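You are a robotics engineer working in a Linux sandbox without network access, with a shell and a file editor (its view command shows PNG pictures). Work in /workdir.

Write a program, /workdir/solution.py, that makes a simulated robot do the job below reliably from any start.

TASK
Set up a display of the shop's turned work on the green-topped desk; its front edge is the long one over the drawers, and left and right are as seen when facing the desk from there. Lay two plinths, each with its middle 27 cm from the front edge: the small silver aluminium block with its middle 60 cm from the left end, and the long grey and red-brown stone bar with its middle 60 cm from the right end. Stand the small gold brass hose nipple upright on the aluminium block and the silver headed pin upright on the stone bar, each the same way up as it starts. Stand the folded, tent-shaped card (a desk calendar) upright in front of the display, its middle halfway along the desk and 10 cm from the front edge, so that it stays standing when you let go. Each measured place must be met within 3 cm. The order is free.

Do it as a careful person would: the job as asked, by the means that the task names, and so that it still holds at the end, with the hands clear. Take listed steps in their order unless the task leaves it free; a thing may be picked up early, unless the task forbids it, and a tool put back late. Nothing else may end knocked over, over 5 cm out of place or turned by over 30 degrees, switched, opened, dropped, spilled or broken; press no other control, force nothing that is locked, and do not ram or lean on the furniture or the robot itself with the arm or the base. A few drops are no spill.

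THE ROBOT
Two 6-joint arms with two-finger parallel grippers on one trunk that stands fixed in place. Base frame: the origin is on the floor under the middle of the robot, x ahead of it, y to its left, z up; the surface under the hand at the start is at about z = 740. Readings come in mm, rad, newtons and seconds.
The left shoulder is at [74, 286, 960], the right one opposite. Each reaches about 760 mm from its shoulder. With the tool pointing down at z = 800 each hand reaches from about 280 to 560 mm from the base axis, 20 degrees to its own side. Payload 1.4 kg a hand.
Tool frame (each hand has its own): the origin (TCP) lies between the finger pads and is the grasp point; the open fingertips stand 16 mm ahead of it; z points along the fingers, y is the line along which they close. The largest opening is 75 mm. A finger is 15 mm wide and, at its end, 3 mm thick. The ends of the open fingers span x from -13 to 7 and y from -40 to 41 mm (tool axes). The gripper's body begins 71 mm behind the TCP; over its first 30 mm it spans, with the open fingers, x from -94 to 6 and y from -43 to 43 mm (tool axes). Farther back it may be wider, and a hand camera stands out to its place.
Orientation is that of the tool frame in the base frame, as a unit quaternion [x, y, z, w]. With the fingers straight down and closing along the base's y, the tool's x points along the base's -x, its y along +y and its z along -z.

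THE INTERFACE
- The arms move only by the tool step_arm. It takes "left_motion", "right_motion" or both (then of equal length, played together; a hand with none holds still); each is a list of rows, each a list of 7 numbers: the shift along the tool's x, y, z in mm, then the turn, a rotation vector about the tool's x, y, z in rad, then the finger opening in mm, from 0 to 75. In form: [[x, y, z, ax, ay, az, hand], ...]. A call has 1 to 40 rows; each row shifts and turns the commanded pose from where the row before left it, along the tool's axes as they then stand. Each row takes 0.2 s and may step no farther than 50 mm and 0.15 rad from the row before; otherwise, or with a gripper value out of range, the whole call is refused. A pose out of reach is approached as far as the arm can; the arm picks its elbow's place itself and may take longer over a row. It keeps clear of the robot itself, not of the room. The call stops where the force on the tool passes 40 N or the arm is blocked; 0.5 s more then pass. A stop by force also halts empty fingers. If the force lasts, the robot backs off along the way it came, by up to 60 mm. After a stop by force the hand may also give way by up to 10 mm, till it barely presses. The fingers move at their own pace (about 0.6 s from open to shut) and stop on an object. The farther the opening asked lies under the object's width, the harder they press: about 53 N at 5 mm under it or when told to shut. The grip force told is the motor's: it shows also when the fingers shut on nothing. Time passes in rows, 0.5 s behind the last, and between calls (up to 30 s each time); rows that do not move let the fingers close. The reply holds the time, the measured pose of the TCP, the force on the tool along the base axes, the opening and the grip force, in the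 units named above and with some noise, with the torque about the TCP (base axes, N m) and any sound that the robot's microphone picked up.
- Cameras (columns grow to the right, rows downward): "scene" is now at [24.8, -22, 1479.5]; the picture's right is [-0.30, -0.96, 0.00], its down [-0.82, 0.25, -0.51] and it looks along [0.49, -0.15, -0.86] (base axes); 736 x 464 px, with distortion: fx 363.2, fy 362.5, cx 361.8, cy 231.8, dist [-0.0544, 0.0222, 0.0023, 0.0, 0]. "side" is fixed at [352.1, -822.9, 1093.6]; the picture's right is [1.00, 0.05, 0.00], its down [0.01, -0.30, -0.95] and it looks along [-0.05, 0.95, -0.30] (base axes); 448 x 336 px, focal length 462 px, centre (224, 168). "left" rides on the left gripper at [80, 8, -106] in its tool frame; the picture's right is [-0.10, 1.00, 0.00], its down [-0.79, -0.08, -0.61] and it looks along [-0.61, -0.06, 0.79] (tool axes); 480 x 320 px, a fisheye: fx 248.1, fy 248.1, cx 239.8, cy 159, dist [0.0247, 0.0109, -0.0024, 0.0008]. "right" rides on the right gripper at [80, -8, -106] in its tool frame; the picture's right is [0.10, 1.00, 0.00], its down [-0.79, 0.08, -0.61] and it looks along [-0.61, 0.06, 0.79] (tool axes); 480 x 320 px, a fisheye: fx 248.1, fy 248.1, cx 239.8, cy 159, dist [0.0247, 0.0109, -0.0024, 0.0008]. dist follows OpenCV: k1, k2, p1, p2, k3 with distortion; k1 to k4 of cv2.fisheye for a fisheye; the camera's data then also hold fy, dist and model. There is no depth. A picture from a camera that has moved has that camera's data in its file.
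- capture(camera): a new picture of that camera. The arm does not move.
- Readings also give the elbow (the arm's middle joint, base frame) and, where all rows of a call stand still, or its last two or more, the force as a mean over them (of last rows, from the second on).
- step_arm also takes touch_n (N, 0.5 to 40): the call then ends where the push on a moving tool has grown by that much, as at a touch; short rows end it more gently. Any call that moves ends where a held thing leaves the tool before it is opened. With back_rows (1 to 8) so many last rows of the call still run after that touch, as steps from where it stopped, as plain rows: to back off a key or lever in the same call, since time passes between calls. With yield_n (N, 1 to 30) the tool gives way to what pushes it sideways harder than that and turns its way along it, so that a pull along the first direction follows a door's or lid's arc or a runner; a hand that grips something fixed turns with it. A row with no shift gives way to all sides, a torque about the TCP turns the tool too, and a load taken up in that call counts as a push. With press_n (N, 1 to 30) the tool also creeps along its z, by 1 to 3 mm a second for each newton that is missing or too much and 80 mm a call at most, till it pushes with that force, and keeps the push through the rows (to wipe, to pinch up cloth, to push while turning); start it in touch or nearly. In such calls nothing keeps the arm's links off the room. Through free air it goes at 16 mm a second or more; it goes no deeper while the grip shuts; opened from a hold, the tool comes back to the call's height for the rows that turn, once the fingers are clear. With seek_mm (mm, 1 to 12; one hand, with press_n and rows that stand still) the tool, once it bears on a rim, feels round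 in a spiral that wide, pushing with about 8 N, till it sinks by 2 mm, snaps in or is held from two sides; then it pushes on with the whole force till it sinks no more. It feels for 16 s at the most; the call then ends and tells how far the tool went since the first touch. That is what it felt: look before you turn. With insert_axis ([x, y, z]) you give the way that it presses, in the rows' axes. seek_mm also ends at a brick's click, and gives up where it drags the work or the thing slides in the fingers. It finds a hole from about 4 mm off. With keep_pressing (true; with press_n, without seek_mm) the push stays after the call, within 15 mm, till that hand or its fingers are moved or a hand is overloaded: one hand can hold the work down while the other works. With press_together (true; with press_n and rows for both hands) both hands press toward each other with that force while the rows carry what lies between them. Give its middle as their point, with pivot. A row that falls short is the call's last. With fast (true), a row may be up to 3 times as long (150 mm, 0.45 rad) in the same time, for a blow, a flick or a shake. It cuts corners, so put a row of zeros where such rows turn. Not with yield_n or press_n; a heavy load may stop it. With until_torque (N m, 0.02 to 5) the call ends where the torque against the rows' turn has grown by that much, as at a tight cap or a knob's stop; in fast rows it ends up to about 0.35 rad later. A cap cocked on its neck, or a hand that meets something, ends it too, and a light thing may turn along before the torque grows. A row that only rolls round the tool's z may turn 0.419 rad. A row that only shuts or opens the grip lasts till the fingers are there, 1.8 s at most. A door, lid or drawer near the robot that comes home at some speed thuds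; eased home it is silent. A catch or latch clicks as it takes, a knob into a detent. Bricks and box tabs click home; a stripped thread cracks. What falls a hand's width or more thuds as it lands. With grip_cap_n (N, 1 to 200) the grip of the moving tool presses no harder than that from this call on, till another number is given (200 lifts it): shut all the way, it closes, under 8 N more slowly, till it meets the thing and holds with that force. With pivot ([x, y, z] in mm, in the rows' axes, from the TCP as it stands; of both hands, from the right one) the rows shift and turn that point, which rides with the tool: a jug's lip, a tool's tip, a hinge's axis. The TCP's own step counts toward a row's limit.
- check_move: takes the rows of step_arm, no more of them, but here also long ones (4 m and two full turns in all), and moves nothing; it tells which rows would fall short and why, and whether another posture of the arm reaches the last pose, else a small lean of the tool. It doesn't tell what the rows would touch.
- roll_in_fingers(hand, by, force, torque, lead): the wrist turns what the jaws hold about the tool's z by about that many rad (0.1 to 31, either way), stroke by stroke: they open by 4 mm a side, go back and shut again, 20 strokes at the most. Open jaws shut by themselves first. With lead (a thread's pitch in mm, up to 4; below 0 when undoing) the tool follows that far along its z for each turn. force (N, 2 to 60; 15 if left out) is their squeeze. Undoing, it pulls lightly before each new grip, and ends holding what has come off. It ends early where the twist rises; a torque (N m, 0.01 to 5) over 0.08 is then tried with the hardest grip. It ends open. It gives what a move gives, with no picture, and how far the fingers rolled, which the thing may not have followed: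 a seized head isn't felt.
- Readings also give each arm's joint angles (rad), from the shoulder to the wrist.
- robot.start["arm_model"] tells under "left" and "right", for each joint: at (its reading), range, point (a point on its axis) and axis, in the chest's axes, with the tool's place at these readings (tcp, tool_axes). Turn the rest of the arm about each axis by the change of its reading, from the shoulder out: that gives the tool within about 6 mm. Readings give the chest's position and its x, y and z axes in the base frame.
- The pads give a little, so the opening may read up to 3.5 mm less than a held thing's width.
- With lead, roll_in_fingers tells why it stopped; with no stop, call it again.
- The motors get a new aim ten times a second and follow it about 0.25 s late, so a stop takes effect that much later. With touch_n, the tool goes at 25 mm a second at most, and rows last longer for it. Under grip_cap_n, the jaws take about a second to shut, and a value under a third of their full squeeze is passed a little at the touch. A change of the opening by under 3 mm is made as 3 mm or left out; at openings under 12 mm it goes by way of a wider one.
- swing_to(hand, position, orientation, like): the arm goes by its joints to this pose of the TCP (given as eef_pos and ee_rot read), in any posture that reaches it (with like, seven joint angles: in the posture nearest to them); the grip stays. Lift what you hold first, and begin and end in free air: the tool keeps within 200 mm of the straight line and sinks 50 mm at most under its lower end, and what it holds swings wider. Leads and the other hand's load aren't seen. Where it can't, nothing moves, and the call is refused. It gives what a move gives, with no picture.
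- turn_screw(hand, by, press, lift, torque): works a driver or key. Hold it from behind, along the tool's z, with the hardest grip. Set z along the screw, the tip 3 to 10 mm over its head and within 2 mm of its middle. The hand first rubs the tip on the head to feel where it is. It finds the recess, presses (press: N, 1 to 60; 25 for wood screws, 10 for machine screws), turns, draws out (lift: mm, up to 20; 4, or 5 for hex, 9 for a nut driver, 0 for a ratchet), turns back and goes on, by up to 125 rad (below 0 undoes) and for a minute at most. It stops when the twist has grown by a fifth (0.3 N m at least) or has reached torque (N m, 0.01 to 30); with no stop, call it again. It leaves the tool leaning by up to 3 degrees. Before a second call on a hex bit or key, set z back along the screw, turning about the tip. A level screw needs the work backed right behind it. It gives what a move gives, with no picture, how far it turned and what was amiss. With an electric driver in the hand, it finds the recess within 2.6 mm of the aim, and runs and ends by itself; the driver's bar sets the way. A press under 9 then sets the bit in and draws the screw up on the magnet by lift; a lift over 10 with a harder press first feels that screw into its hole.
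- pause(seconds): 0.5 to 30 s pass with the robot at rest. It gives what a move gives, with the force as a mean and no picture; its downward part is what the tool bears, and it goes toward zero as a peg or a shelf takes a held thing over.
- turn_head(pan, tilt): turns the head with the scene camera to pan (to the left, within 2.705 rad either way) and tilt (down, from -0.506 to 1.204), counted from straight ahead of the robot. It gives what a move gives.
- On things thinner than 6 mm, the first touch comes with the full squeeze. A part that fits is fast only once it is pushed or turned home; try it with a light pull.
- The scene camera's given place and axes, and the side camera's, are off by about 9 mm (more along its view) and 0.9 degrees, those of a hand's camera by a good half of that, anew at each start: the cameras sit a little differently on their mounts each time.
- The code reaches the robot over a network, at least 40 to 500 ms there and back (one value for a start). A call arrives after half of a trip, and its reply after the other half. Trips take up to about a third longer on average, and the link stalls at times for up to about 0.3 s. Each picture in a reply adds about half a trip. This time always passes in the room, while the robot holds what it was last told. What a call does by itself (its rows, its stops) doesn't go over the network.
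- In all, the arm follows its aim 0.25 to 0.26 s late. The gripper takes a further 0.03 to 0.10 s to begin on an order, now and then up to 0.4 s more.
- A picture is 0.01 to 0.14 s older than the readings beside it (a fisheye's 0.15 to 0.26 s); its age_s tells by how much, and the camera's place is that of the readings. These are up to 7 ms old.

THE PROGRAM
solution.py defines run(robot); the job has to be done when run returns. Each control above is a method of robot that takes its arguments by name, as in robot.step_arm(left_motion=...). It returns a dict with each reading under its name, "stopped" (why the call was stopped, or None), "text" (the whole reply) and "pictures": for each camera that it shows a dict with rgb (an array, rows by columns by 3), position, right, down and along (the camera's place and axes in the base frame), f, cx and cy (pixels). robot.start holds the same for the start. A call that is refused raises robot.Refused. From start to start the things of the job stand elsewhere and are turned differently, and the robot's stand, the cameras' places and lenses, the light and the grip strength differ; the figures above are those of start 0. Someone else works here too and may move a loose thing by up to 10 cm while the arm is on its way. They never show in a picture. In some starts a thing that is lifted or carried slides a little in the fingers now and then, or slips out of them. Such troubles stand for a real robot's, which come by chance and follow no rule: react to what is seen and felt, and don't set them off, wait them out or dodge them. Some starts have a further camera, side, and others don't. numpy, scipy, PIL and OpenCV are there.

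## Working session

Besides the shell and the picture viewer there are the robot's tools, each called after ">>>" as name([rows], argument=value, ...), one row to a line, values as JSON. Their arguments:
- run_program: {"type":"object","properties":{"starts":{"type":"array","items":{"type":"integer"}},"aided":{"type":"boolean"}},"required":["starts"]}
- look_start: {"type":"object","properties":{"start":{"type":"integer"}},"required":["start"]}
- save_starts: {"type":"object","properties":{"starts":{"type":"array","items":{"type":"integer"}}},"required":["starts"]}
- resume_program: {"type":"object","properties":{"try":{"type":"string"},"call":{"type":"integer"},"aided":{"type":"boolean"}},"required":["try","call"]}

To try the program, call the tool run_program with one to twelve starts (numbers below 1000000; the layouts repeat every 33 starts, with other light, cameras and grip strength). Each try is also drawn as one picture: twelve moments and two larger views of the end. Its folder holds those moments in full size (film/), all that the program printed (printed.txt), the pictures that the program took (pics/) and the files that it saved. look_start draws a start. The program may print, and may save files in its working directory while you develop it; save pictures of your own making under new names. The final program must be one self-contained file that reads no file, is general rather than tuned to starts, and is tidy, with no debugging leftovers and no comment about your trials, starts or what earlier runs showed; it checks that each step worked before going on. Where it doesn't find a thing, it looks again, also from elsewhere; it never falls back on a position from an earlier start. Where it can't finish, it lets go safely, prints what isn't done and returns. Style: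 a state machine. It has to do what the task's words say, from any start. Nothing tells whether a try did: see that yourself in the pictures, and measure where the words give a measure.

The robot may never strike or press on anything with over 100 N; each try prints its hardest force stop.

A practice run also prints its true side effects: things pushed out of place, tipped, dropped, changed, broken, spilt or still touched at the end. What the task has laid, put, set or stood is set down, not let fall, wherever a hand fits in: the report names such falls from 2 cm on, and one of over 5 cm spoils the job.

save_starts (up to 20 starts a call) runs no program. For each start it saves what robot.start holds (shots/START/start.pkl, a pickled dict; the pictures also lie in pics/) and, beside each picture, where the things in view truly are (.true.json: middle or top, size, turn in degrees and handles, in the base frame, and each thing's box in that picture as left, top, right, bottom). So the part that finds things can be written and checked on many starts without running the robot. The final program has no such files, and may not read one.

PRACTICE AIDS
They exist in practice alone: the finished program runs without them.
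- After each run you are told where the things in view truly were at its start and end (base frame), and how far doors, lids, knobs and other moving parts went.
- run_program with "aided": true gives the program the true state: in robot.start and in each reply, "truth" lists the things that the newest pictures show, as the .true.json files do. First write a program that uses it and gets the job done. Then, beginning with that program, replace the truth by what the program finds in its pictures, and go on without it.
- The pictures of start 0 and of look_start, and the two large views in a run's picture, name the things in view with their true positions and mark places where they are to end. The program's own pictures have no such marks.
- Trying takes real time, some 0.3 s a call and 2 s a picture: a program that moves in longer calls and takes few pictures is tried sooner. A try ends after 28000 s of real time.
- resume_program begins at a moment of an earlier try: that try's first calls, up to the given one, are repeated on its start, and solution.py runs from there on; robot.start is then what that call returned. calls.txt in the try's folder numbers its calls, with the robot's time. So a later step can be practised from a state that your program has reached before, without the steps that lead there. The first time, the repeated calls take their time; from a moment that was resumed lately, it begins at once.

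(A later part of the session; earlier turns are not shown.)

```bash
cd /workdir; cat > truthlib.py <<'E'
import json,glob,pickle
def truth(s):
    T={}
    for f in sorted(glob.glob(f'/workdir/shots/{s}/pics/*.true.json')):
        for t in json.load(open(f))['things']:
            T[t['name']]=t
    return T
def start(s): return pickle.load(open(f'/workdir/shots/{s}/start.pkl','rb'))
E
python3 -c "
from truthlib import *
for s in range(33):
    T=truth(s); d=start(s)
    print('==',s,list(d['pictures']),d['left_eef_pos'],d['right_eef_pos'],d['chest position'],d['head pan, tilt'],d['pictures']['scene']['position'],d['pictures']['scene']['f'],d['pictures']['left']['f'])
    for n,t in T.items():
        if 'drawer' in n: print('   ',n,t['centre'],t['axis']); continue
        print('   ',n,t.get('centre',t.get('top')),t.get('size'),t.get('yaw'),t.get('tilt'))
"
```

```text
== 0 ['scene', 'right', 'left', 'side'] [270.0, 43.6, 941.8] [317.8, -234.3, 941.2] [-0.1, -0.1, 960.1] [-0.3, 1.033] [  24.8  -22.  1479.5] 363.2 248.1
    aluminium block [343.0, -46.0, 750.0] [48.0, 38.0, 20.0] 51.0 0
    order desk top [630.0, -50.0, 740.0] [1340.0, 590.0] -90.0 None
    oil stone [339.0, -253.0, 754.0] [120.0, 40.0, 28.0] 90.0 0
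    hose nipple [541.0, -12.0, 755.0] [28.0, 24.0, 30.0] 141.0 0
    headed pin [470.0, -321.0, 760.0] [26.0, 26.0, 40.0] 93.0 0
    desk calendar [362.0, 91.0, 805.0] [130.0, 84.0, 130.0] 90.0 0
    mug [408.0, -550.0, 787.0] [116.0, 78.0, 95.0] -50.0 0
    order desk second drawer [481.0, -275.0, 623.0] [-1.0, 0.0, 0.0]
    order desk first drawer [481.0, 175.0, 623.0] [-1.0, 0.0, 0.0]
== 1 ['scene', 'right', 'left', 'side'] [323.5, 85.7, 942.4] [367.2, -143.5, 942.0] [-0.2, -0.1, 960.0] [-0.002, 0.887] [ 3.830e+01 -1.000e-01  1.491e+03] 351.6 248.1
    aluminium block [350.0, 20.0, 750.0] [48.0, 38.0, 20.0] -7.0 0
    order desk top [530.0, 0.0, 740.0] [1340.0, 590.0] -90.0 None
    oil stone [348.0, -82.0, 754.0] [120.0, 40.0, 28.0] 90.0 0
    hose nipple [594.0, -45.0, 755.0] [28.0, 24.0, 30.0] 175.0 0
    headed pin [503.0, -391.0, 760.0] [26.0, 26.0, 40.0] -15.0 0
    desk calendar [338.0, 341.0, 805.0] [130.0, 84.0, 130.0] 90.0 0
    order desk second drawer [381.0, -225.0, 623.0] [-1.0, 0.0, 0.0]
    order desk first drawer [381.0, 225.0, 623.0] [-1.0, 0.0, 0.0]
    pencil [703.0, -144.0, 829.0] [172.0, 8.0, 8.0] -29.0 83
    pen [755.0, -146.0, 815.0] [142.0, 12.0, 10.0] -152.0 91
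    mug [447.0, -500.0, 787.0] [116.0, 78.0, 95.0] -50.0 0
    marker pen [733.0, -143.0, 811.0] [135.0, 20.0, 18.0] 17.0 90
    ring binder [680.0, 264.0, 899.0] [78.0, 285.0, 318.0] -90.0 0
    pen pot [731.0, -160.0, 789.0] [80.0, 80.0, 98.0] -90.0 0
== 2 ['scene', 'right', 'left', 'side'] [312.5, 113.7, 986.9] [347.9, -187.1, 965.8] [-0.0, 0.1, 959.9] [0.099, 1.079] [  24.3    7.  1476.2] 314.2 248.1
    aluminium block [464.0, 22.0, 750.0] [48.0, 38.0, 20.0] 118.0 0
    order desk top [630.0, 0.0, 740.0] [1340.0, 590.0] -90.0 None
    oil stone [470.0, -106.0, 754.0] [120.0, 40.0, 28.0] 90.0 0
    hose nipple [607.0, 15.0, 755.0] [28.0, 24.0, 30.0] 56.0 0
    headed pin [615.0, -404.0, 760.0] [26.0, 26.0, 40.0] 5.0 0
    desk calendar [390.0, 239.0, 805.0] [130.0, 84.0, 130.0] 90.0 0
    order desk second drawer [481.0, -225.0, 623.0] [-1.0, 0.0, 0.0]
    mug [533.0, -500.0, 787.0] [116.0, 78.0, 95.0] -50.0 0
    order desk first drawer [481.0, 225.0, 623.0] [-1.0, 0.0, 0.0]
    hole punch lever [450.0, 498.0, 798.0] None None None
== 3 ['scene', 'right', 'left', 'side'] [273.5, 11.1, 942.6] [270.0, -289.2, 995.8] [0.1, -0.0, 960.0] [0.162, 0.99] [  30.4   12.5 1482.9] 380.3 248.1
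    aluminium block [319.0, -114.0, 750.0] [48.0, 38.0, 20.0] 7.0 0
    order desk top [580.0, -50.0, 740.0] [1340.0, 590.0] -90.0 None
    oil stone [341.0, -367.0, 754.0] [120.0, 40.0, 28.0] 90.0 0
    hose nipple [357.0, -168.0, 755.0] [28.0, 24.0, 30.0] -24.0 0
    headed pin [509.0, -460.0, 760.0] [26.0, 26.0, 40.0] 60.0 0
    desk calendar [350.0, 63.0, 805.0] [130.0, 84.0, 130.0] 90.0 0
    order desk first drawer [431.0, 175.0, 623.0] [-1.0, 0.0, 0.0]
    order desk second drawer [431.0, -275.0, 623.0] [-1.0, 0.0, 0.0]
    mug [410.0, -641.0, 787.0] [116.0, 78.0, 95.0] -50.0 0
== 4 ['scene', 'right', 'left', 'side'] [256.2, 89.2, 1003.9] [310.6, -118.3, 980.5] [-0.0, -0.1, 960.0] [-0.126, 1.159] [  17.6   -8.  1470.9] 386.2 248.1
    aluminium block [344.0, 28.0, 750.0] [48.0, 38.0, 20.0] -155.0 0
    order desk top [630.0, 0.0, 740.0] [1340.0, 590.0] -90.0 None
    oil stone [348.0, -89.0, 754.0] [120.0, 40.0, 28.0] 90.0 0
    hose nipple [334.0, 108.0, 755.0] [28.0, 24.0, 30.0] -12.0 0
    headed pin [385.0, -180.0, 760.0] [26.0, 26.0, 40.0] -12.0 0
    desk calendar [443.0, 200.0, 805.0] [130.0, 84.0, 130.0] 90.0 0
    order desk second drawer [481.0, -225.0, 623.0] [-1.0, 0.0, 0.0]
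    mug [403.0, -500.0, 787.0] [116.0, 78.0, 95.0] -50.0 0
== 5 ['scene', 'right', 'left', 'side'] [361.9, 154.4, 941.5] [321.8, -84.8, 941.9] [-0.0, -0.1, 959.9] [-0.155, 0.852] [  39.5  -13.4 1494.1] 307.3 248.1
    aluminium block [366.0, 148.0, 750.0] [48.0, 38.0, 20.0] 3.0 0
    order desk top [580.0, 50.0, 740.0] [1340.0, 590.0] -90.0 None
    oil stone [344.0, -87.0, 754.0] [120.0, 40.0, 28.0] 90.0 0
    hose nipple [402.0, -5.0, 755.0] [28.0, 24.0, 30.0] 135.0 0
    headed pin [463.0, -302.0, 760.0] [26.0, 26.0, 40.0] -110.0 0
    desk calendar [449.0, 387.0, 805.0] [130.0, 84.0, 130.0] 90.0 0
    order desk second drawer [431.0, -175.0, 623.0] [-1.0, 0.0, 0.0]
    order desk first drawer [431.0, 275.0, 623.0] [-1.0, 0.0, 0.0]
    ring binder [730.0, 394.0, 899.0] [78.0, 285.0, 318.0] -90.0 0
    hole punch lever [400.0, 548.0, 798.0] None None None
    mug [410.0, -482.0, 787.0] [116.0, 78.0, 95.0] -50.0 0
    pencil [753.0, -94.0, 829.0] [172.0, 8.0, 8.0] -29.0 83
    hole punch [410.0, 550.0, 759.0] [115.0, 105.0, 38.0] -78.0 0
    pen [756.0, -125.0, 815.0] [142.0, 12.0, 10.0] 29.0 83
== 6 ['scene', 'right', 'left', 'side'] [256.6, 470.5, 960.7] [317.1, -103.5, 941.5] [-0.0, -0.1, 960.1] [-0.14, 1.044] [  26.6  -10.2 1478.8] 294.9 248.1
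    aluminium block [427.0, 114.0, 750.0] [48.0, 38.0, 20.0] -164.0 0
    order desk top [630.0, 50.0, 740.0] [1340.0, 590.0] -90.0 None
    oil stone [428.0, -162.0, 754.0] [120.0, 40.0, 28.0] 90.0 0
    hose nipple [501.0, 114.0, 755.0] [28.0, 24.0, 30.0] 5.0 0
    headed pin [613.0, -154.0, 760.0] [26.0, 26.0, 40.0] -118.0 0
    desk calendar [518.0, 255.0, 805.0] [130.0, 84.0, 130.0] 90.0 0
    hole punch lever [450.0, 548.0, 798.0] None None None
    hole punch [460.0, 550.0, 759.0] [115.0, 105.0, 38.0] -78.0 0
    order desk second drawer [481.0, -175.0, 623.0] [-1.0, 0.0, 0.0]
    mug [504.0, -450.0, 787.0] [116.0, 78.0, 95.0] -50.0 0
    order desk first drawer [481.0, 275.0, 623.0] [-1.0, 0.0, 0.0]
== 7 ['scene', 'right', 'left', 'side'] [268.5, 45.7, 967.7] [375.8, -274.9, 941.3] [0.1, 0.0, 959.7] [-0.07, 1.201] [  14.4   -4.2 1468.3] 292.6 248.1
    aluminium block [286.0, -133.0, 750.0] [48.0, 38.0, 20.0] 64.0 0
    order desk top [530.0, 0.0, 740.0] [1340.0, 590.0] -90.0 None
    oil stone [291.0, -313.0, 754.0] [120.0, 40.0, 28.0] 90.0 0
    hose nipple [460.0, -190.0, 755.0] [28.0, 24.0, 30.0] 149.0 0
    headed pin [411.0, -360.0, 760.0] [26.0, 26.0, 40.0] 38.0 0
    desk calendar [345.0, 210.0, 805.0] [130.0, 84.0, 130.0] 90.0 0
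    order desk second drawer [381.0, -225.0, 623.0] [-1.0, 0.0, 0.0]
    handset [677.0, -416.0, 806.0] [46.0, 179.0, 38.0] -103.0 16
    pen [729.0, -188.0, 815.0] [142.0, 12.0, 10.0] 91.0 96
    pencil [703.0, -144.0, 829.0] [172.0, 8.0, 8.0] -29.0 83
    desk phone zero key [621.0, -506.0, 778.0] None None None
    mug [360.0, -632.0, 787.0] [116.0, 78.0, 95.0] -50.0 0
    desk phone nine key [636.0, -529.0, 784.0] None None None
    order desk first drawer [381.0, 225.0, 623.0] [-1.0, 0.0, 0.0]
    marker pen [733.0, -143.0, 811.0] [135.0, 20.0, 18.0] 17.0 90
== 8 ['scene', 'right', 'left', 'side'] [316.2, 111.7, 990.1] [329.1, -217.8, 967.3] [0.0, 0.0, 960.1] [-0.037, 1.14] [  19.5   -2.5 1472. ] 390.4 248.1
    aluminium block [267.0, 20.0, 750.0] [48.0, 38.0, 20.0] 111.0 0
    order desk top [530.0, 0.0, 740.0] [1340.0, 590.0] -90.0 None
    oil stone [283.0, -165.0, 754.0] [120.0, 40.0, 28.0] 90.0 0
    hose nipple [336.0, -121.0, 755.0] [28.0, 24.0, 30.0] 115.0 0
    headed pin [544.0, -324.0, 760.0] [26.0, 26.0, 40.0] -48.0 0
    desk calendar [412.0, 256.0, 805.0] [130.0, 84.0, 130.0] 90.0 0
    order desk second drawer [381.0, -225.0, 623.0] [-1.0, 0.0, 0.0]
    order desk first drawer [381.0, 225.0, 623.0] [-1.0, 0.0, 0.0]
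    ring binder [680.0, 344.0, 899.0] [78.0, 285.0, 318.0] -90.0 0
    pencil [703.0, -144.0, 829.0] [172.0, 8.0, 8.0] -29.0 83
    pen [729.0, -188.0, 815.0] [142.0, 12.0, 10.0] 91.0 96
    mug [360.0, -601.0, 787.0] [116.0, 78.0, 95.0] -50.0 0
    handset [677.0, -416.0, 806.0] [46.0, 179.0, 38.0] -103.0 16
    hole punch lever [350.0, 498.0, 798.0] None None None
== 9 ['scene', 'right', 'left', 'side'] [320.7, 100.0, 941.6] [291.7, -160.9, 977.0] [0.1, 0.1, 960.0] [-0.141, 1.157] [  17.6   -9.1 1470.9] 322.3 248.1
    aluminium block [363.0, -32.0, 750.0] [48.0, 38.0, 20.0] 80.0 0
    order desk top [530.0, 0.0, 740.0] [1340.0, 590.0] -90.0 None
    oil stone [359.0, -150.0, 754.0] [120.0, 40.0, 28.0] 90.0 0
    hose nipple [577.0, 89.0, 755.0] [28.0, 24.0, 30.0] 21.0 0
    headed pin [575.0, -282.0, 760.0] [26.0, 26.0, 40.0] -136.0 0
    desk calendar [390.0, 225.0, 805.0] [130.0, 84.0, 130.0] 90.0 0
    order desk first drawer [381.0, 225.0, 623.0] [-1.0, 0.0, 0.0]
    order desk second drawer [381.0, -225.0, 623.0] [-1.0, 0.0, 0.0]
    ring binder [680.0, 344.0, 899.0] [78.0, 285.0, 318.0] -90.0 0
    mug [456.0, -500.0, 787.0] [116.0, 78.0, 95.0] -50.0 0
    hole punch lever [350.0, 498.0, 798.0] None None None
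    pencil [703.0, -144.0, 829.0] [172.0, 8.0, 8.0] -29.0 83
    pen [706.0, -175.0, 815.0] [142.0, 12.0, 10.0] 29.0 83
    hole punch [360.0, 500.0, 759.0] [115.0, 105.0, 38.0] -78.0 0
== 10 ['scene', 'right', 'left', 'side'] [265.6, 65.0, 981.4] [283.6, -175.2, 1001.5] [0.1, -0.1, 960.2] [0.021, 1.094] [  23.3    1.5 1475.1] 396.6 248.1
    aluminium block [303.0, -75.0, 750.0] [48.0, 38.0, 20.0] 0.0 0
    order desk top [580.0, 0.0, 740.0] [1340.0, 590.0] -90.0 None
    oil stone [315.0, -216.0, 754.0] [120.0, 40.0, 28.0] 90.0 0
    hose nipple [452.0, -229.0, 755.0] [28.0, 24.0, 30.0] -25.0 0
    headed pin [548.0, -290.0, 760.0] [26.0, 26.0, 40.0] -46.0 0
    desk calendar [306.0, 123.0, 805.0] [130.0, 84.0, 130.0] 90.0 0
    order desk second drawer [431.0, -225.0, 623.0] [-1.0, 0.0, 0.0]
    order desk first drawer [431.0, 225.0, 623.0] [-1.0, 0.0, 0.0]
== 11 ['scene', 'right', 'left', 'side'] [322.7, 89.4, 941.5] [283.3, -175.9, 1016.6] [-0.1, 0.0, 959.9] [0.023, 0.915] [  36.5    1.9 1488.8] 389.5 248.1
    aluminium block [339.0, 29.0, 750.0] [48.0, 38.0, 20.0] 155.0 0
    order desk top [630.0, 0.0, 740.0] [1340.0, 590.0] -90.0 None
    oil stone [331.0, -148.0, 754.0] [120.0, 40.0, 28.0] 90.0 0
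    hose nipple [440.0, -72.0, 755.0] [28.0, 24.0, 30.0] 153.0 0
    headed pin [392.0, -212.0, 760.0] [26.0, 26.0, 40.0] 136.0 0
    desk calendar [470.0, 231.0, 805.0] [130.0, 84.0, 130.0] 90.0 0
    order desk first drawer [481.0, 225.0, 623.0] [-1.0, 0.0, 0.0]
    mug [400.0, -500.0, 787.0] [116.0, 78.0, 95.0] -50.0 0
    order desk second drawer [481.0, -225.0, 623.0] [-1.0, 0.0, 0.0]
== 12 ['scene', 'right', 'left', 'side'] [321.5, 92.5, 968.8] [282.7, -176.3, 1008.6] [-0.2, -0.1, 959.9] [0.077, 1.201] [  14.4    4.7 1468.3] 372.8 248.1
    aluminium block [287.0, 31.0, 750.0] [48.0, 38.0, 20.0] 57.0 0
    order desk top [530.0, 0.0, 740.0] [1340.0, 590.0] -90.0 None
    oil stone [276.0, -216.0, 754.0] [120.0, 40.0, 28.0] 90.0 0
    hose nipple [268.0, -77.0, 755.0] [28.0, 24.0, 30.0] 40.0 0
    headed pin [446.0, -260.0, 760.0] [26.0, 26.0, 40.0] -51.0 0
    desk calendar [344.0, 276.0, 805.0] [130.0, 84.0, 130.0] 90.0 0
    order desk first drawer [381.0, 225.0, 623.0] [-1.0, 0.0, 0.0]
    ring binder [680.0, 344.0, 899.0] [78.0, 285.0, 318.0] -90.0 0
    order desk second drawer [381.0, -225.0, 623.0] [-1.0, 0.0, 0.0]
    hole punch lever [350.0, 498.0, 798.0] None None None
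== 13 ['scene', 'right', 'left', 'side'] [358.9, 164.7, 941.8] [367.7, -142.3, 941.9] [0.0, -0.1, 960.1] [-0.325, 1.08] [  20.8  -22.4 1476. ] 366.4 248.1
    aluminium block [349.0, 95.0, 750.0] [48.0, 38.0, 20.0] -34.0 0
    order desk top [580.0, 50.0, 740.0] [1340.0, 590.0] -90.0 None
    oil stone [332.0, -94.0, 754.0] [120.0, 40.0, 28.0] 90.0 0
    hose nipple [511.0, 73.0, 755.0] [28.0, 24.0, 30.0] 161.0 0
    headed pin [605.0, -266.0, 760.0] [26.0, 26.0, 40.0] 113.0 0
    desk calendar [340.0, 266.0, 805.0] [130.0, 84.0, 130.0] 90.0 0
    order desk second drawer [431.0, -175.0, 623.0] [-1.0, 0.0, 0.0]
    order desk first drawer [431.0, 275.0, 623.0] [-1.0, 0.0, 0.0]
    mug [410.0, -516.0, 787.0] [116.0, 78.0, 95.0] -50.0 0
    ring binder [730.0, 394.0, 899.0] [78.0, 285.0, 318.0] -90.0 0
    pencil [753.0, -94.0, 829.0] [172.0, 8.0, 8.0] -29.0 83
    pen [779.0, -138.0, 815.0] [142.0, 12.0, 10.0] 91.0 96
    hole punch lever [400.0, 548.0, 798.0] None None None
    hole punch [410.0, 550.0, 759.0] [115.0, 105.0, 38.0] -78.0 0
== 14 ['scene', 'right', 'left', 'side'] [261.0, 84.5, 998.3] [355.5, -169.0, 941.4] [-0.0, 0.2, 960.0] [0.271, 1.126] [  18.4   17.9 1473. ] 295.9 248.1
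    aluminium block [345.0, -72.0, 750.0] [48.0, 38.0, 20.0] 68.0 0
    order desk top [630.0, 50.0, 740.0] [1340.0, 590.0] -90.0 None
    oil stone [362.0, -176.0, 754.0] [120.0, 40.0, 28.0] 90.0 0
    hose nipple [487.0, -230.0, 755.0] [28.0, 24.0, 30.0] -57.0 0
    headed pin [587.0, -238.0, 760.0] [26.0, 26.0, 40.0] 57.0 0
    desk calendar [485.0, 278.0, 805.0] [130.0, 84.0, 130.0] 90.0 0
    order desk second drawer [481.0, -175.0, 623.0] [-1.0, 0.0, 0.0]
    mug [460.0, -577.0, 787.0] [116.0, 78.0, 95.0] -50.0 0
== 15 ['scene', 'right', 'left', 'side'] [301.1, 144.9, 1010.4] [299.2, -148.1, 972.2] [-0.0, 0.0, 960.3] [-0.239, 1.091] [  21.7  -16.5 1475.5] 327.0 248.1
    aluminium block [412.0, 68.0, 750.0] [48.0, 38.0, 20.0] -23.0 0
    order desk top [630.0, 0.0, 740.0] [1340.0, 590.0] -90.0 None
    oil stone [415.0, -33.0, 754.0] [120.0, 40.0, 28.0] 90.0 0
    hose nipple [499.0, 53.0, 755.0] [28.0, 24.0, 30.0] -175.0 0
    headed pin [430.0, -344.0, 760.0] [26.0, 26.0, 40.0] 140.0 0
    desk calendar [558.0, 232.0, 805.0] [130.0, 84.0, 130.0] 90.0 0
    order desk second drawer [481.0, -225.0, 623.0] [-1.0, 0.0, 0.0]
    mug [497.0, -500.0, 787.0] [116.0, 78.0, 95.0] -50.0 0
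    order desk first drawer [481.0, 225.0, 623.0] [-1.0, 0.0, 0.0]
    hole punch lever [450.0, 498.0, 798.0] None None None
== 16 ['scene', 'right', 'left', 'side'] [322.0, 93.6, 942.6] [341.1, -196.6, 941.4] [0.2, 0.1, 960.0] [0.183, 1.045] [  25.9   13.4 1478.5] 392.1 248.1
    aluminium block [409.0, 41.0, 750.0] [48.0, 38.0, 20.0] 135.0 0
    order desk top [580.0, -50.0, 740.0] [1340.0, 590.0] -90.0 None
    oil stone [380.0, -144.0, 754.0] [120.0, 40.0, 28.0] 90.0 0
    hose nipple [427.0, -34.0, 755.0] [28.0, 24.0, 30.0] -62.0 0
    headed pin [678.0, -362.0, 760.0] [26.0, 26.0, 40.0] -53.0 0
    desk calendar [457.0, 229.0, 805.0] [130.0, 84.0, 130.0] 90.0 0
    order desk second drawer [431.0, -275.0, 623.0] [-1.0, 0.0, 0.0]
    order desk first drawer [431.0, 175.0, 623.0] [-1.0, 0.0, 0.0]
    hole punch lever [400.0, 448.0, 798.0] None None None
    hole punch [410.0, 450.0, 759.0] [115.0, 105.0, 38.0] -78.0 0
    mug [493.0, -550.0, 787.0] [116.0, 78.0, 95.0] -50.0 0
    ring binder [730.0, 294.0, 899.0] [78.0, 285.0, 318.0] -90.0 0
    pencil [753.0, -194.0, 829.0] [172.0, 8.0, 8.0] -29.0 83
    pen [756.0, -225.0, 815.0] [142.0, 12.0, 10.0] 29.0 83
== 17 ['scene', 'right', 'left', 'side'] [347.9, 185.5, 941.8] [316.0, -103.3, 973.0] [-0.1, -0.0, 960.0] [0.045, 0.953] [  33.8    3.6 1485.6] 291.5 248.1
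    aluminium block [449.0, 124.0, 750.0] [48.0, 38.0, 20.0] 91.0 0
    order desk top [630.0, 0.0, 740.0] [1340.0, 590.0] -90.0 None
    oil stone [470.0, -55.0, 754.0] [120.0, 40.0, 28.0] 90.0 0
    hose nipple [508.0, 110.0, 755.0] [28.0, 24.0, 30.0] -23.0 0
    headed pin [572.0, -316.0, 760.0] [26.0, 26.0, 40.0] -113.0 0
    desk calendar [499.0, 356.0, 805.0] [130.0, 84.0, 130.0] 90.0 0
    order desk first drawer [481.0, 225.0, 623.0] [-1.0, 0.0, 0.0]
    hole punch lever [450.0, 498.0, 798.0] None None None
    hole punch [460.0, 500.0, 759.0] [115.0, 105.0, 38.0] -78.0 0
    order desk second drawer [481.0, -225.0, 623.0] [-1.0, 0.0, 0.0]
    ring binder [780.0, 264.0, 899.0] [78.0, 285.0, 318.0] -90.0 0
== 18 ['scene', 'right', 'left', 'side'] [255.8, 91.6, 1016.5] [317.0, -105.8, 980.9] [-0.1, 0.0, 959.9] [-0.079, 1.002] [  30.2   -6.  1481.9] 296.5 248.1
    aluminium block [377.0, 34.0, 750.0] [48.0, 38.0, 20.0] -99.0 0
    order desk top [580.0, 0.0, 740.0] [1340.0, 590.0] -90.0 None
    oil stone [385.0, -77.0, 754.0] [120.0, 40.0, 28.0] 90.0 0
    hose nipple [422.0, 94.0, 755.0] [28.0, 24.0, 30.0] 0.0 0
    headed pin [586.0, -210.0, 760.0] [26.0, 26.0, 40.0] -78.0 0
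    desk calendar [346.0, 309.0, 805.0] [130.0, 84.0, 130.0] 90.0 0
    order desk second drawer [431.0, -225.0, 623.0] [-1.0, 0.0, 0.0]
== 19 ['scene', 'right', 'left', 'side'] [323.9, 83.8, 941.5] [374.0, -246.2, 941.6] [-0.0, 0.1, 959.9] [0.227, 0.862] [  37.7   19.3 1493.2] 297.7 248.1
    aluminium block [354.0, 64.0, 750.0] [48.0, 38.0, 20.0] 92.0 0
    order desk top [580.0, -50.0, 740.0] [1340.0, 590.0] -90.0 None
    oil stone [362.0, -184.0, 754.0] [120.0, 40.0, 28.0] 90.0 0
    hose nipple [525.0, 120.0, 755.0] [28.0, 24.0, 30.0] 34.0 0
    headed pin [426.0, -258.0, 760.0] [26.0, 26.0, 40.0] 67.0 0
    desk calendar [382.0, 204.0, 805.0] [130.0, 84.0, 130.0] 90.0 0
    mug [410.0, -483.0, 787.0] [116.0, 78.0, 95.0] -50.0 0
    order desk second drawer [431.0, -275.0, 623.0] [-1.0, 0.0, 0.0]
    order desk first drawer [431.0, 175.0, 623.0] [-1.0, 0.0, 0.0]
    pencil [753.0, -194.0, 829.0] [172.0, 8.0, 8.0] -29.0 83
    pen [779.0, -238.0, 815.0] [142.0, 12.0, 10.0] 91.0 96
    hole punch lever [400.0, 448.0, 798.0] None None None
    hole punch [410.0, 450.0, 759.0] [115.0, 105.0, 38.0] -78.0 0
    ring binder [730.0, 214.0, 899.0] [78.0, 285.0, 318.0] -90.0 0
    marker pen [783.0, -193.0, 811.0] [135.0, 20.0, 18.0] 17.0 90
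== 20 ['scene', 'right', 'left', 'side'] [318.7, 101.1, 941.7] [341.9, -240.7, 1000.2] [-0.1, -0.0, 960.1] [-0.143, 1.201] [  13.9   -8.6 1468.2] 303.1 248.1
    aluminium block [349.0, -52.0, 750.0] [48.0, 38.0, 20.0] -157.0 0
    order desk top [580.0, 0.0, 740.0] [1340.0, 590.0] -90.0 None
    oil stone [325.0, -201.0, 754.0] [120.0, 40.0, 28.0] 90.0 0
    hose nipple [396.0, 22.0, 755.0] [28.0, 24.0, 30.0] -35.0 0
    headed pin [431.0, -239.0, 760.0] [26.0, 26.0, 40.0] -166.0 0
    desk calendar [296.0, 248.0, 805.0] [130.0, 84.0, 130.0] 90.0 0
    order desk first drawer [431.0, 225.0, 623.0] [-1.0, 0.0, 0.0]
    order desk second drawer [431.0, -225.0, 623.0] [-1.0, 0.0, 0.0]
    mug [410.0, -567.0, 787.0] [116.0, 78.0, 95.0] -50.0 0
    hole punch lever [400.0, 498.0, 798.0] None None None
    ring binder [730.0, 264.0, 899.0] [78.0, 285.0, 318.0] -90.0 0
== 21 ['scene', 'right', 'left', 'side'] [306.1, 135.7, 972.6] [263.3, -72.0, 979.2] [-0.0, -0.1, 960.0] [-0.164, 1.14] [  18.8  -10.8 1472.1] 291.9 248.1
    aluminium block [301.0, 134.0, 750.0] [48.0, 38.0, 20.0] 137.0 0
    order desk top [530.0, 50.0, 740.0] [1340.0, 590.0] -90.0 None
    oil stone [326.0, -107.0, 754.0] [120.0, 40.0, 28.0] 90.0 0
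    hose nipple [390.0, 89.0, 755.0] [28.0, 24.0, 30.0] -33.0 0
    headed pin [440.0, -276.0, 760.0] [26.0, 26.0, 40.0] 89.0 0
    desk calendar [425.0, 304.0, 805.0] [130.0, 84.0, 130.0] 90.0 0
    order desk second drawer [381.0, -175.0, 623.0] [-1.0, 0.0, 0.0]
    order desk first drawer [381.0, 275.0, 623.0] [-1.0, 0.0, 0.0]
    ring binder [680.0, 314.0, 899.0] [78.0, 285.0, 318.0] -90.0 0
== 22 ['scene', 'right', 'left', 'side'] [270.7, 37.1, 941.9] [387.7, -314.8, 941.5] [-0.2, -0.1, 960.0] [0.056, 1.121] [  21.1    3.8 1473.4] 380.2 248.1
    aluminium block [318.0, -83.0, 750.0] [48.0, 38.0, 20.0] 138.0 0
    order desk top [580.0, 0.0, 740.0] [1340.0, 590.0] -90.0 None
    oil stone [310.0, -318.0, 754.0] [120.0, 40.0, 28.0] 90.0 0
    hose nipple [395.0, -132.0, 755.0] [28.0, 24.0, 30.0] 88.0 0
    headed pin [556.0, -416.0, 760.0] [26.0, 26.0, 40.0] 142.0 0
    desk calendar [459.0, 246.0, 805.0] [130.0, 84.0, 130.0] 90.0 0
    mug [410.0, -614.0, 787.0] [116.0, 78.0, 95.0] -50.0 0
    order desk second drawer [431.0, -225.0, 623.0] [-1.0, 0.0, 0.0]
    handset [727.0, -416.0, 806.0] [46.0, 179.0, 38.0] -103.0 16
    desk phone zero key [671.0, -506.0, 778.0] None None None
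    desk phone nine key [686.0, -529.0, 784.0] None None None
    order desk first drawer [431.0, 225.0, 623.0] [-1.0, 0.0, 0.0]
    pen [779.0, -188.0, 815.0] [142.0, 12.0, 10.0] 91.0 96
    pencil [753.0, -144.0, 829.0] [172.0, 8.0, 8.0] -29.0 83
    desk phone [720.0, -480.0, 783.0] [190.0, 200.0, 86.0] -102.0 0
== 23 ['scene', 'right', 'left', 'side'] [364.8, 153.9, 941.8] [396.4, -300.8, 942.6] [-0.0, -0.1, 960.0] [0.021, 1.201] [1.4500e+01 1.2000e+00 1.4683e+03] 303.8 248.1
    aluminium block [249.0, 128.0, 750.0] [48.0, 38.0, 20.0] -68.0 0
    order desk top [530.0, 0.0, 740.0] [1340.0, 590.0] -90.0 None
    oil stone [230.0, -76.0, 754.0] [120.0, 40.0, 28.0] 90.0 0
    hose nipple [359.0, -40.0, 755.0] [28.0, 24.0, 30.0] 177.0 0
    headed pin [250.0, -187.0, 760.0] [26.0, 26.0, 40.0] -5.0 0
    desk calendar [279.0, 350.0, 805.0] [130.0, 84.0, 130.0] 90.0 0
    mug [307.0, -500.0, 787.0] [116.0, 78.0, 95.0] -50.0 0
    order desk first drawer [381.0, 225.0, 623.0] [-1.0, 0.0, 0.0]
    order desk second drawer [381.0, -225.0, 623.0] [-1.0, 0.0, 0.0]
    handset [677.0, -416.0, 806.0] [46.0, 179.0, 38.0] -103.0 16
    ring binder [680.0, 344.0, 899.0] [78.0, 285.0, 318.0] -90.0 0
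    desk phone zero key [621.0, -506.0, 778.0] None None None
    pen [706.0, -175.0, 815.0] [142.0, 12.0, 10.0] 29.0 83
    pencil [703.0, -144.0, 829.0] [172.0, 8.0, 8.0] -29.0 83
    desk phone nine key [636.0, -529.0, 784.0] None None None
== 24 ['scene', 'right', 'left', 'side'] [315.3, 237.7, 979.2] [266.8, -59.3, 985.7] [0.1, 0.0, 959.9] [-0.241, 1.04] [  25.5  -17.5 1479. ] 300.7 248.1
    aluminium block [336.0, 177.0, 750.0] [48.0, 38.0, 20.0] -157.0 0
    order desk top [580.0, 50.0, 740.0] [1340.0, 590.0] -90.0 None
    oil stone [351.0, -71.0, 754.0] [120.0, 40.0, 28.0] 90.0 0
    hose nipple [293.0, 103.0, 755.0] [28.0, 24.0, 30.0] -85.0 0
    headed pin [342.0, -167.0, 760.0] [26.0, 26.0, 40.0] -167.0 0
    desk calendar [383.0, 374.0, 805.0] [130.0, 84.0, 130.0] 90.0 0
    hole punch lever [400.0, 548.0, 798.0] None None None
    order desk first drawer [431.0, 275.0, 623.0] [-1.0, 0.0, 0.0]
    hole punch [410.0, 550.0, 759.0] [115.0, 105.0, 38.0] -78.0 0
    order desk second drawer [431.0, -175.0, 623.0] [-1.0, 0.0, 0.0]
    mug [410.0, -411.0, 787.0] [116.0, 78.0, 95.0] -50.0 0
    ring binder [730.0, 394.0, 899.0] [78.0, 285.0, 318.0] -90.0 0
== 25 ['scene', 'right', 'left', 'side'] [322.9, 74.7, 942.5] [318.6, -232.6, 940.9] [-0.1, 0.0, 960.0] [-0.279, 1.044] [  24.4  -20.2 1478.7] 300.9 248.1
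    aluminium block [341.0, -2.0, 750.0] [48.0, 38.0, 20.0] 89.0 0
    order desk top [580.0, 0.0, 740.0] [1340.0, 590.0] -90.0 None
    oil stone [344.0, -121.0, 754.0] [120.0, 40.0, 28.0] 90.0 0
    hose nipple [284.0, -82.0, 755.0] [28.0, 24.0, 30.0] 71.0 0
    headed pin [439.0, -353.0, 760.0] [26.0, 26.0, 40.0] 57.0 0
    desk calendar [442.0, 165.0, 805.0] [130.0, 84.0, 130.0] 90.0 0
    order desk second drawer [431.0, -225.0, 623.0] [-1.0, 0.0, 0.0]
    mug [410.0, -559.0, 787.0] [116.0, 78.0, 95.0] -50.0 0
    order desk first drawer [431.0, 225.0, 623.0] [-1.0, 0.0, 0.0]
== 26 ['scene', 'right', 'left', 'side'] [334.6, 211.2, 940.9] [266.0, -52.2, 941.1] [0.0, 0.0, 960.2] [-0.127, 1.105] [  21.9   -8.7 1474.4] 386.3 248.1
    aluminium block [345.0, 134.0, 750.0] [48.0, 38.0, 20.0] -57.0 0
    order desk top [580.0, 50.0, 740.0] [1340.0, 590.0] -90.0 None
    oil stone [346.0, 12.0, 754.0] [120.0, 40.0, 28.0] 90.0 0
    hose nipple [404.0, 153.0, 755.0] [28.0, 24.0, 30.0] -9.0 0
    headed pin [443.0, -205.0, 760.0] [26.0, 26.0, 40.0] -47.0 0
    desk calendar [367.0, 355.0, 805.0] [130.0, 84.0, 130.0] 90.0 0
    order desk first drawer [431.0, 275.0, 623.0] [-1.0, 0.0, 0.0]
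    hole punch lever [400.0, 548.0, 798.0] None None None
    order desk second drawer [431.0, -175.0, 623.0] [-1.0, 0.0, 0.0]
    hole punch [410.0, 550.0, 759.0] [115.0, 105.0, 38.0] -78.0 0
    mug [410.0, -385.0, 787.0] [116.0, 78.0, 95.0] -50.0 0
    ring binder [730.0, 394.0, 899.0] [78.0, 285.0, 318.0] -90.0 0
== 27 ['scene', 'right', 'left', 'side'] [364.8, 152.1, 942.1] [300.2, -145.1, 1002.7] [-0.1, 0.1, 960.1] [-0.031, 0.949] [  34.    -2.5 1485.9] 289.4 248.1
    aluminium block [383.0, 135.0, 750.0] [48.0, 38.0, 20.0] -95.0 0
    order desk top [530.0, 0.0, 740.0] [1340.0, 590.0] -90.0 None
    oil stone [408.0, -132.0, 754.0] [120.0, 40.0, 28.0] 90.0 0
    hose nipple [536.0, 91.0, 755.0] [28.0, 24.0, 30.0] 131.0 0
    headed pin [449.0, -368.0, 760.0] [26.0, 26.0, 40.0] 2.0 0
    desk calendar [388.0, 297.0, 805.0] [130.0, 84.0, 130.0] 90.0 0
    order desk first drawer [381.0, 225.0, 623.0] [-1.0, 0.0, 0.0]
    ring binder [680.0, 423.0, 899.0] [78.0, 285.0, 318.0] -90.0 0
    hole punch lever [350.0, 498.0, 798.0] None None None
    order desk second drawer [381.0, -225.0, 623.0] [-1.0, 0.0, 0.0]
    hole punch [360.0, 500.0, 759.0] [115.0, 105.0, 38.0] -78.0 0
    mug [433.0, -500.0, 787.0] [116.0, 78.0, 95.0] -50.0 0
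    pencil [703.0, -143.0, 829.0] [172.0, 8.0, 8.0] -29.0 83
    pen [706.0, -175.0, 815.0] [142.0, 12.0, 10.0] 29.0 83
== 28 ['scene', 'right', 'left', 'side'] [370.4, 226.2, 942.2] [309.2, -123.7, 987.2] [0.0, -0.0, 959.9] [-0.323, 0.972] [  28.5  -24.9 1484.2] 376.6 248.1
    aluminium block [397.0, 170.0, 750.0] [48.0, 38.0, 20.0] 56.0 0
    order desk top [580.0, 50.0, 740.0] [1340.0, 590.0] -90.0 None
    oil stone [419.0, -13.0, 754.0] [120.0, 40.0, 28.0] 90.0 0
    hose nipple [487.0, 63.0, 755.0] [28.0, 24.0, 30.0] 134.0 0
    headed pin [565.0, -144.0, 760.0] [26.0, 26.0, 40.0] 71.0 0
    desk calendar [528.0, 257.0, 805.0] [130.0, 84.0, 130.0] 90.0 0
    order desk first drawer [431.0, 275.0, 623.0] [-1.0, 0.0, 0.0]
    hole punch lever [400.0, 548.0, 798.0] None None None
    ring binder [730.0, 473.0, 899.0] [78.0, 285.0, 318.0] -90.0 0
    hole punch [410.0, 550.0, 759.0] [115.0, 105.0, 38.0] -78.0 0
    order desk second drawer [431.0, -175.0, 623.0] [-1.0, 0.0, 0.0]
    mug [516.0, -450.0, 787.0] [116.0, 78.0, 95.0] -50.0 0
== 29 ['scene', 'right', 'left', 'side'] [367.6, 143.6, 942.2] [295.1, -156.2, 1016.9] [0.0, 0.0, 959.8] [-0.171, 1.03] [  27.2  -12.7 1479.7] 307.4 248.1
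    aluminium block [306.0, 54.0, 750.0] [48.0, 38.0, 20.0] 137.0 0
    order desk top [580.0, 50.0, 740.0] [1340.0, 590.0] -90.0 None
    oil stone [291.0, -180.0, 754.0] [120.0, 40.0, 28.0] 90.0 0
    hose nipple [463.0, 124.0, 755.0] [28.0, 24.0, 30.0] 179.0 0
    headed pin [351.0, -214.0, 760.0] [26.0, 26.0, 40.0] 129.0 0
    desk calendar [286.0, 166.0, 805.0] [130.0, 84.0, 130.0] 90.0 0
    order desk first drawer [431.0, 275.0, 623.0] [-1.0, 0.0, 0.0]
    mug [364.0, -450.0, 787.0] [116.0, 78.0, 95.0] -50.0 0
    ring binder [730.0, 394.0, 899.0] [78.0, 285.0, 318.0] -90.0 0
    order desk second drawer [431.0, -175.0, 623.0] [-1.0, 0.0, 0.0]
    hole punch lever [400.0, 548.0, 798.0] None None None
    hole punch [410.0, 550.0, 759.0] [115.0, 105.0, 38.0] -78.0 0
== 30 ['scene', 'right', 'left', 'side'] [272.7, 20.1, 942.2] [333.2, -211.5, 941.4] [-0.0, 0.0, 959.8] [-0.169, 1.129] [  19.6  -11.2 1472.8] 404.3 248.1
    aluminium block [276.0, -119.0, 750.0] [48.0, 38.0, 20.0] 167.0 0
    order desk top [530.0, 50.0, 740.0] [1340.0, 590.0] -90.0 None
    oil stone [253.0, -314.0, 754.0] [120.0, 40.0, 28.0] 90.0 0
    hose nipple [371.0, -127.0, 755.0] [28.0, 24.0, 30.0] 67.0 0
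    headed pin [481.0, -299.0, 760.0] [26.0, 26.0, 40.0] 10.0 0
    desk calendar [329.0, 258.0, 805.0] [130.0, 84.0, 130.0] 90.0 0
    order desk second drawer [381.0, -175.0, 623.0] [-1.0, 0.0, 0.0]
    handset [677.0, -366.0, 806.0] [46.0, 179.0, 38.0] -103.0 16
    pen [729.0, -138.0, 815.0] [142.0, 12.0, 10.0] 91.0 96
    mug [360.0, -591.0, 787.0] [116.0, 78.0, 95.0] -50.0 0
    pencil [703.0, -94.0, 829.0] [172.0, 8.0, 8.0] -29.0 83
    desk phone zero key [621.0, -456.0, 778.0] None None None
    order desk first drawer [381.0, 275.0, 623.0] [-1.0, 0.0, 0.0]
    desk phone nine key [636.0, -479.0, 784.0] None None None
    marker pen [733.0, -93.0, 811.0] [135.0, 20.0, 18.0] 17.0 90
== 31 ['scene', 'right', 'left', 'side'] [324.1, 86.1, 942.1] [327.4, -218.4, 979.3] [0.1, -0.1, 960.0] [0.077, 0.801] [  43.2    6.9 1498.5] 361.7 248.1
    aluminium block [489.0, 26.0, 750.0] [48.0, 38.0, 20.0] 18.0 0
    order desk top [630.0, 0.0, 740.0] [1340.0, 590.0] -90.0 None
    oil stone [481.0, -241.0, 754.0] [120.0, 40.0, 28.0] 90.0 0
    hose nipple [629.0, 108.0, 755.0] [28.0, 24.0, 30.0] 7.0 0
    headed pin [715.0, -316.0, 760.0] [26.0, 26.0, 40.0] 169.0 0
    desk calendar [504.0, 215.0, 805.0] [130.0, 84.0, 130.0] 90.0 0
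    order desk first drawer [481.0, 225.0, 623.0] [-1.0, 0.0, 0.0]
    order desk second drawer [481.0, -225.0, 623.0] [-1.0, 0.0, 0.0]
    mug [567.0, -500.0, 787.0] [116.0, 78.0, 95.0] -50.0 0
    hole punch lever [450.0, 498.0, 798.0] None None None
== 32 ['scene', 'right', 'left', 'side'] [270.0, 33.6, 981.9] [323.6, -225.4, 941.2] [-0.2, -0.1, 960.1] [-0.298, 0.939] [  31.3  -23.8 1486.8] 327.5 248.1
    aluminium block [390.0, -55.0, 750.0] [48.0, 38.0, 20.0] -108.0 0
    order desk top [630.0, -50.0, 740.0] [1340.0, 590.0] -90.0 None
    oil stone [403.0, -173.0, 754.0] [120.0, 40.0, 28.0] 90.0 0
    hose nipple [461.0, -77.0, 755.0] [28.0, 24.0, 30.0] -6.0 0
    headed pin [386.0, -357.0, 760.0] [26.0, 26.0, 40.0] 65.0 0
    desk calendar [351.0, 166.0, 805.0] [130.0, 84.0, 130.0] 90.0 0
    order desk second drawer [481.0, -275.0, 623.0] [-1.0, 0.0, 0.0]
    order desk first drawer [481.0, 175.0, 623.0] [-1.0, 0.0, 0.0]
```

```bash
cd /workdir; mkdir -p tmp; cat > mont.py <<'E'
import sys,cv2,numpy as np
def mont(files,out,cols=2,scale=1.0,labels=None):
    ims=[cv2.imread(f) if isinstance(f,str) else f for f in files]
    h=max(i.shape[0] for i in ims); w=max(i.shape[1] for i in ims)
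    rows=(len(ims)+cols-1)//cols
    M=np.zeros((rows*h,cols*w,3),np.uint8)
    for k,i in enumerate(ims):
        i=i.copy()
        lab=labels[k] if labels else (files[k][-28:] if isinstance(files[k],str) else '')
        cv2.putText(i,str(lab),(3,12),0,0.4,(0,255,255),1)
        M[k//cols*h:k//cols*h+i.shape[0],k%cols*w:k%cols*w+i.shape[1]]=i
    if scale!=1: M=cv2.resize(M,None,fx=scale,fy=scale,interpolation=cv2.INTER_CUBIC if scale>1 else cv2.INTER_AREA)
    cv2.imwrite(out,M)
if __name__=='__main__':
    mont(sys.argv[4:],sys.argv[1],int(sys.argv[2]),float(sys.argv[3]))
E
python3 mont.py tmp/a.png 2 1 shots/{0,1,2,7,16,23}/pics/000_scene.png; python3 mont.py tmp/b.png 3 1 shots/{0,1,23}/pics/000_{left,right,side}.png
```

```text
(no output)
```

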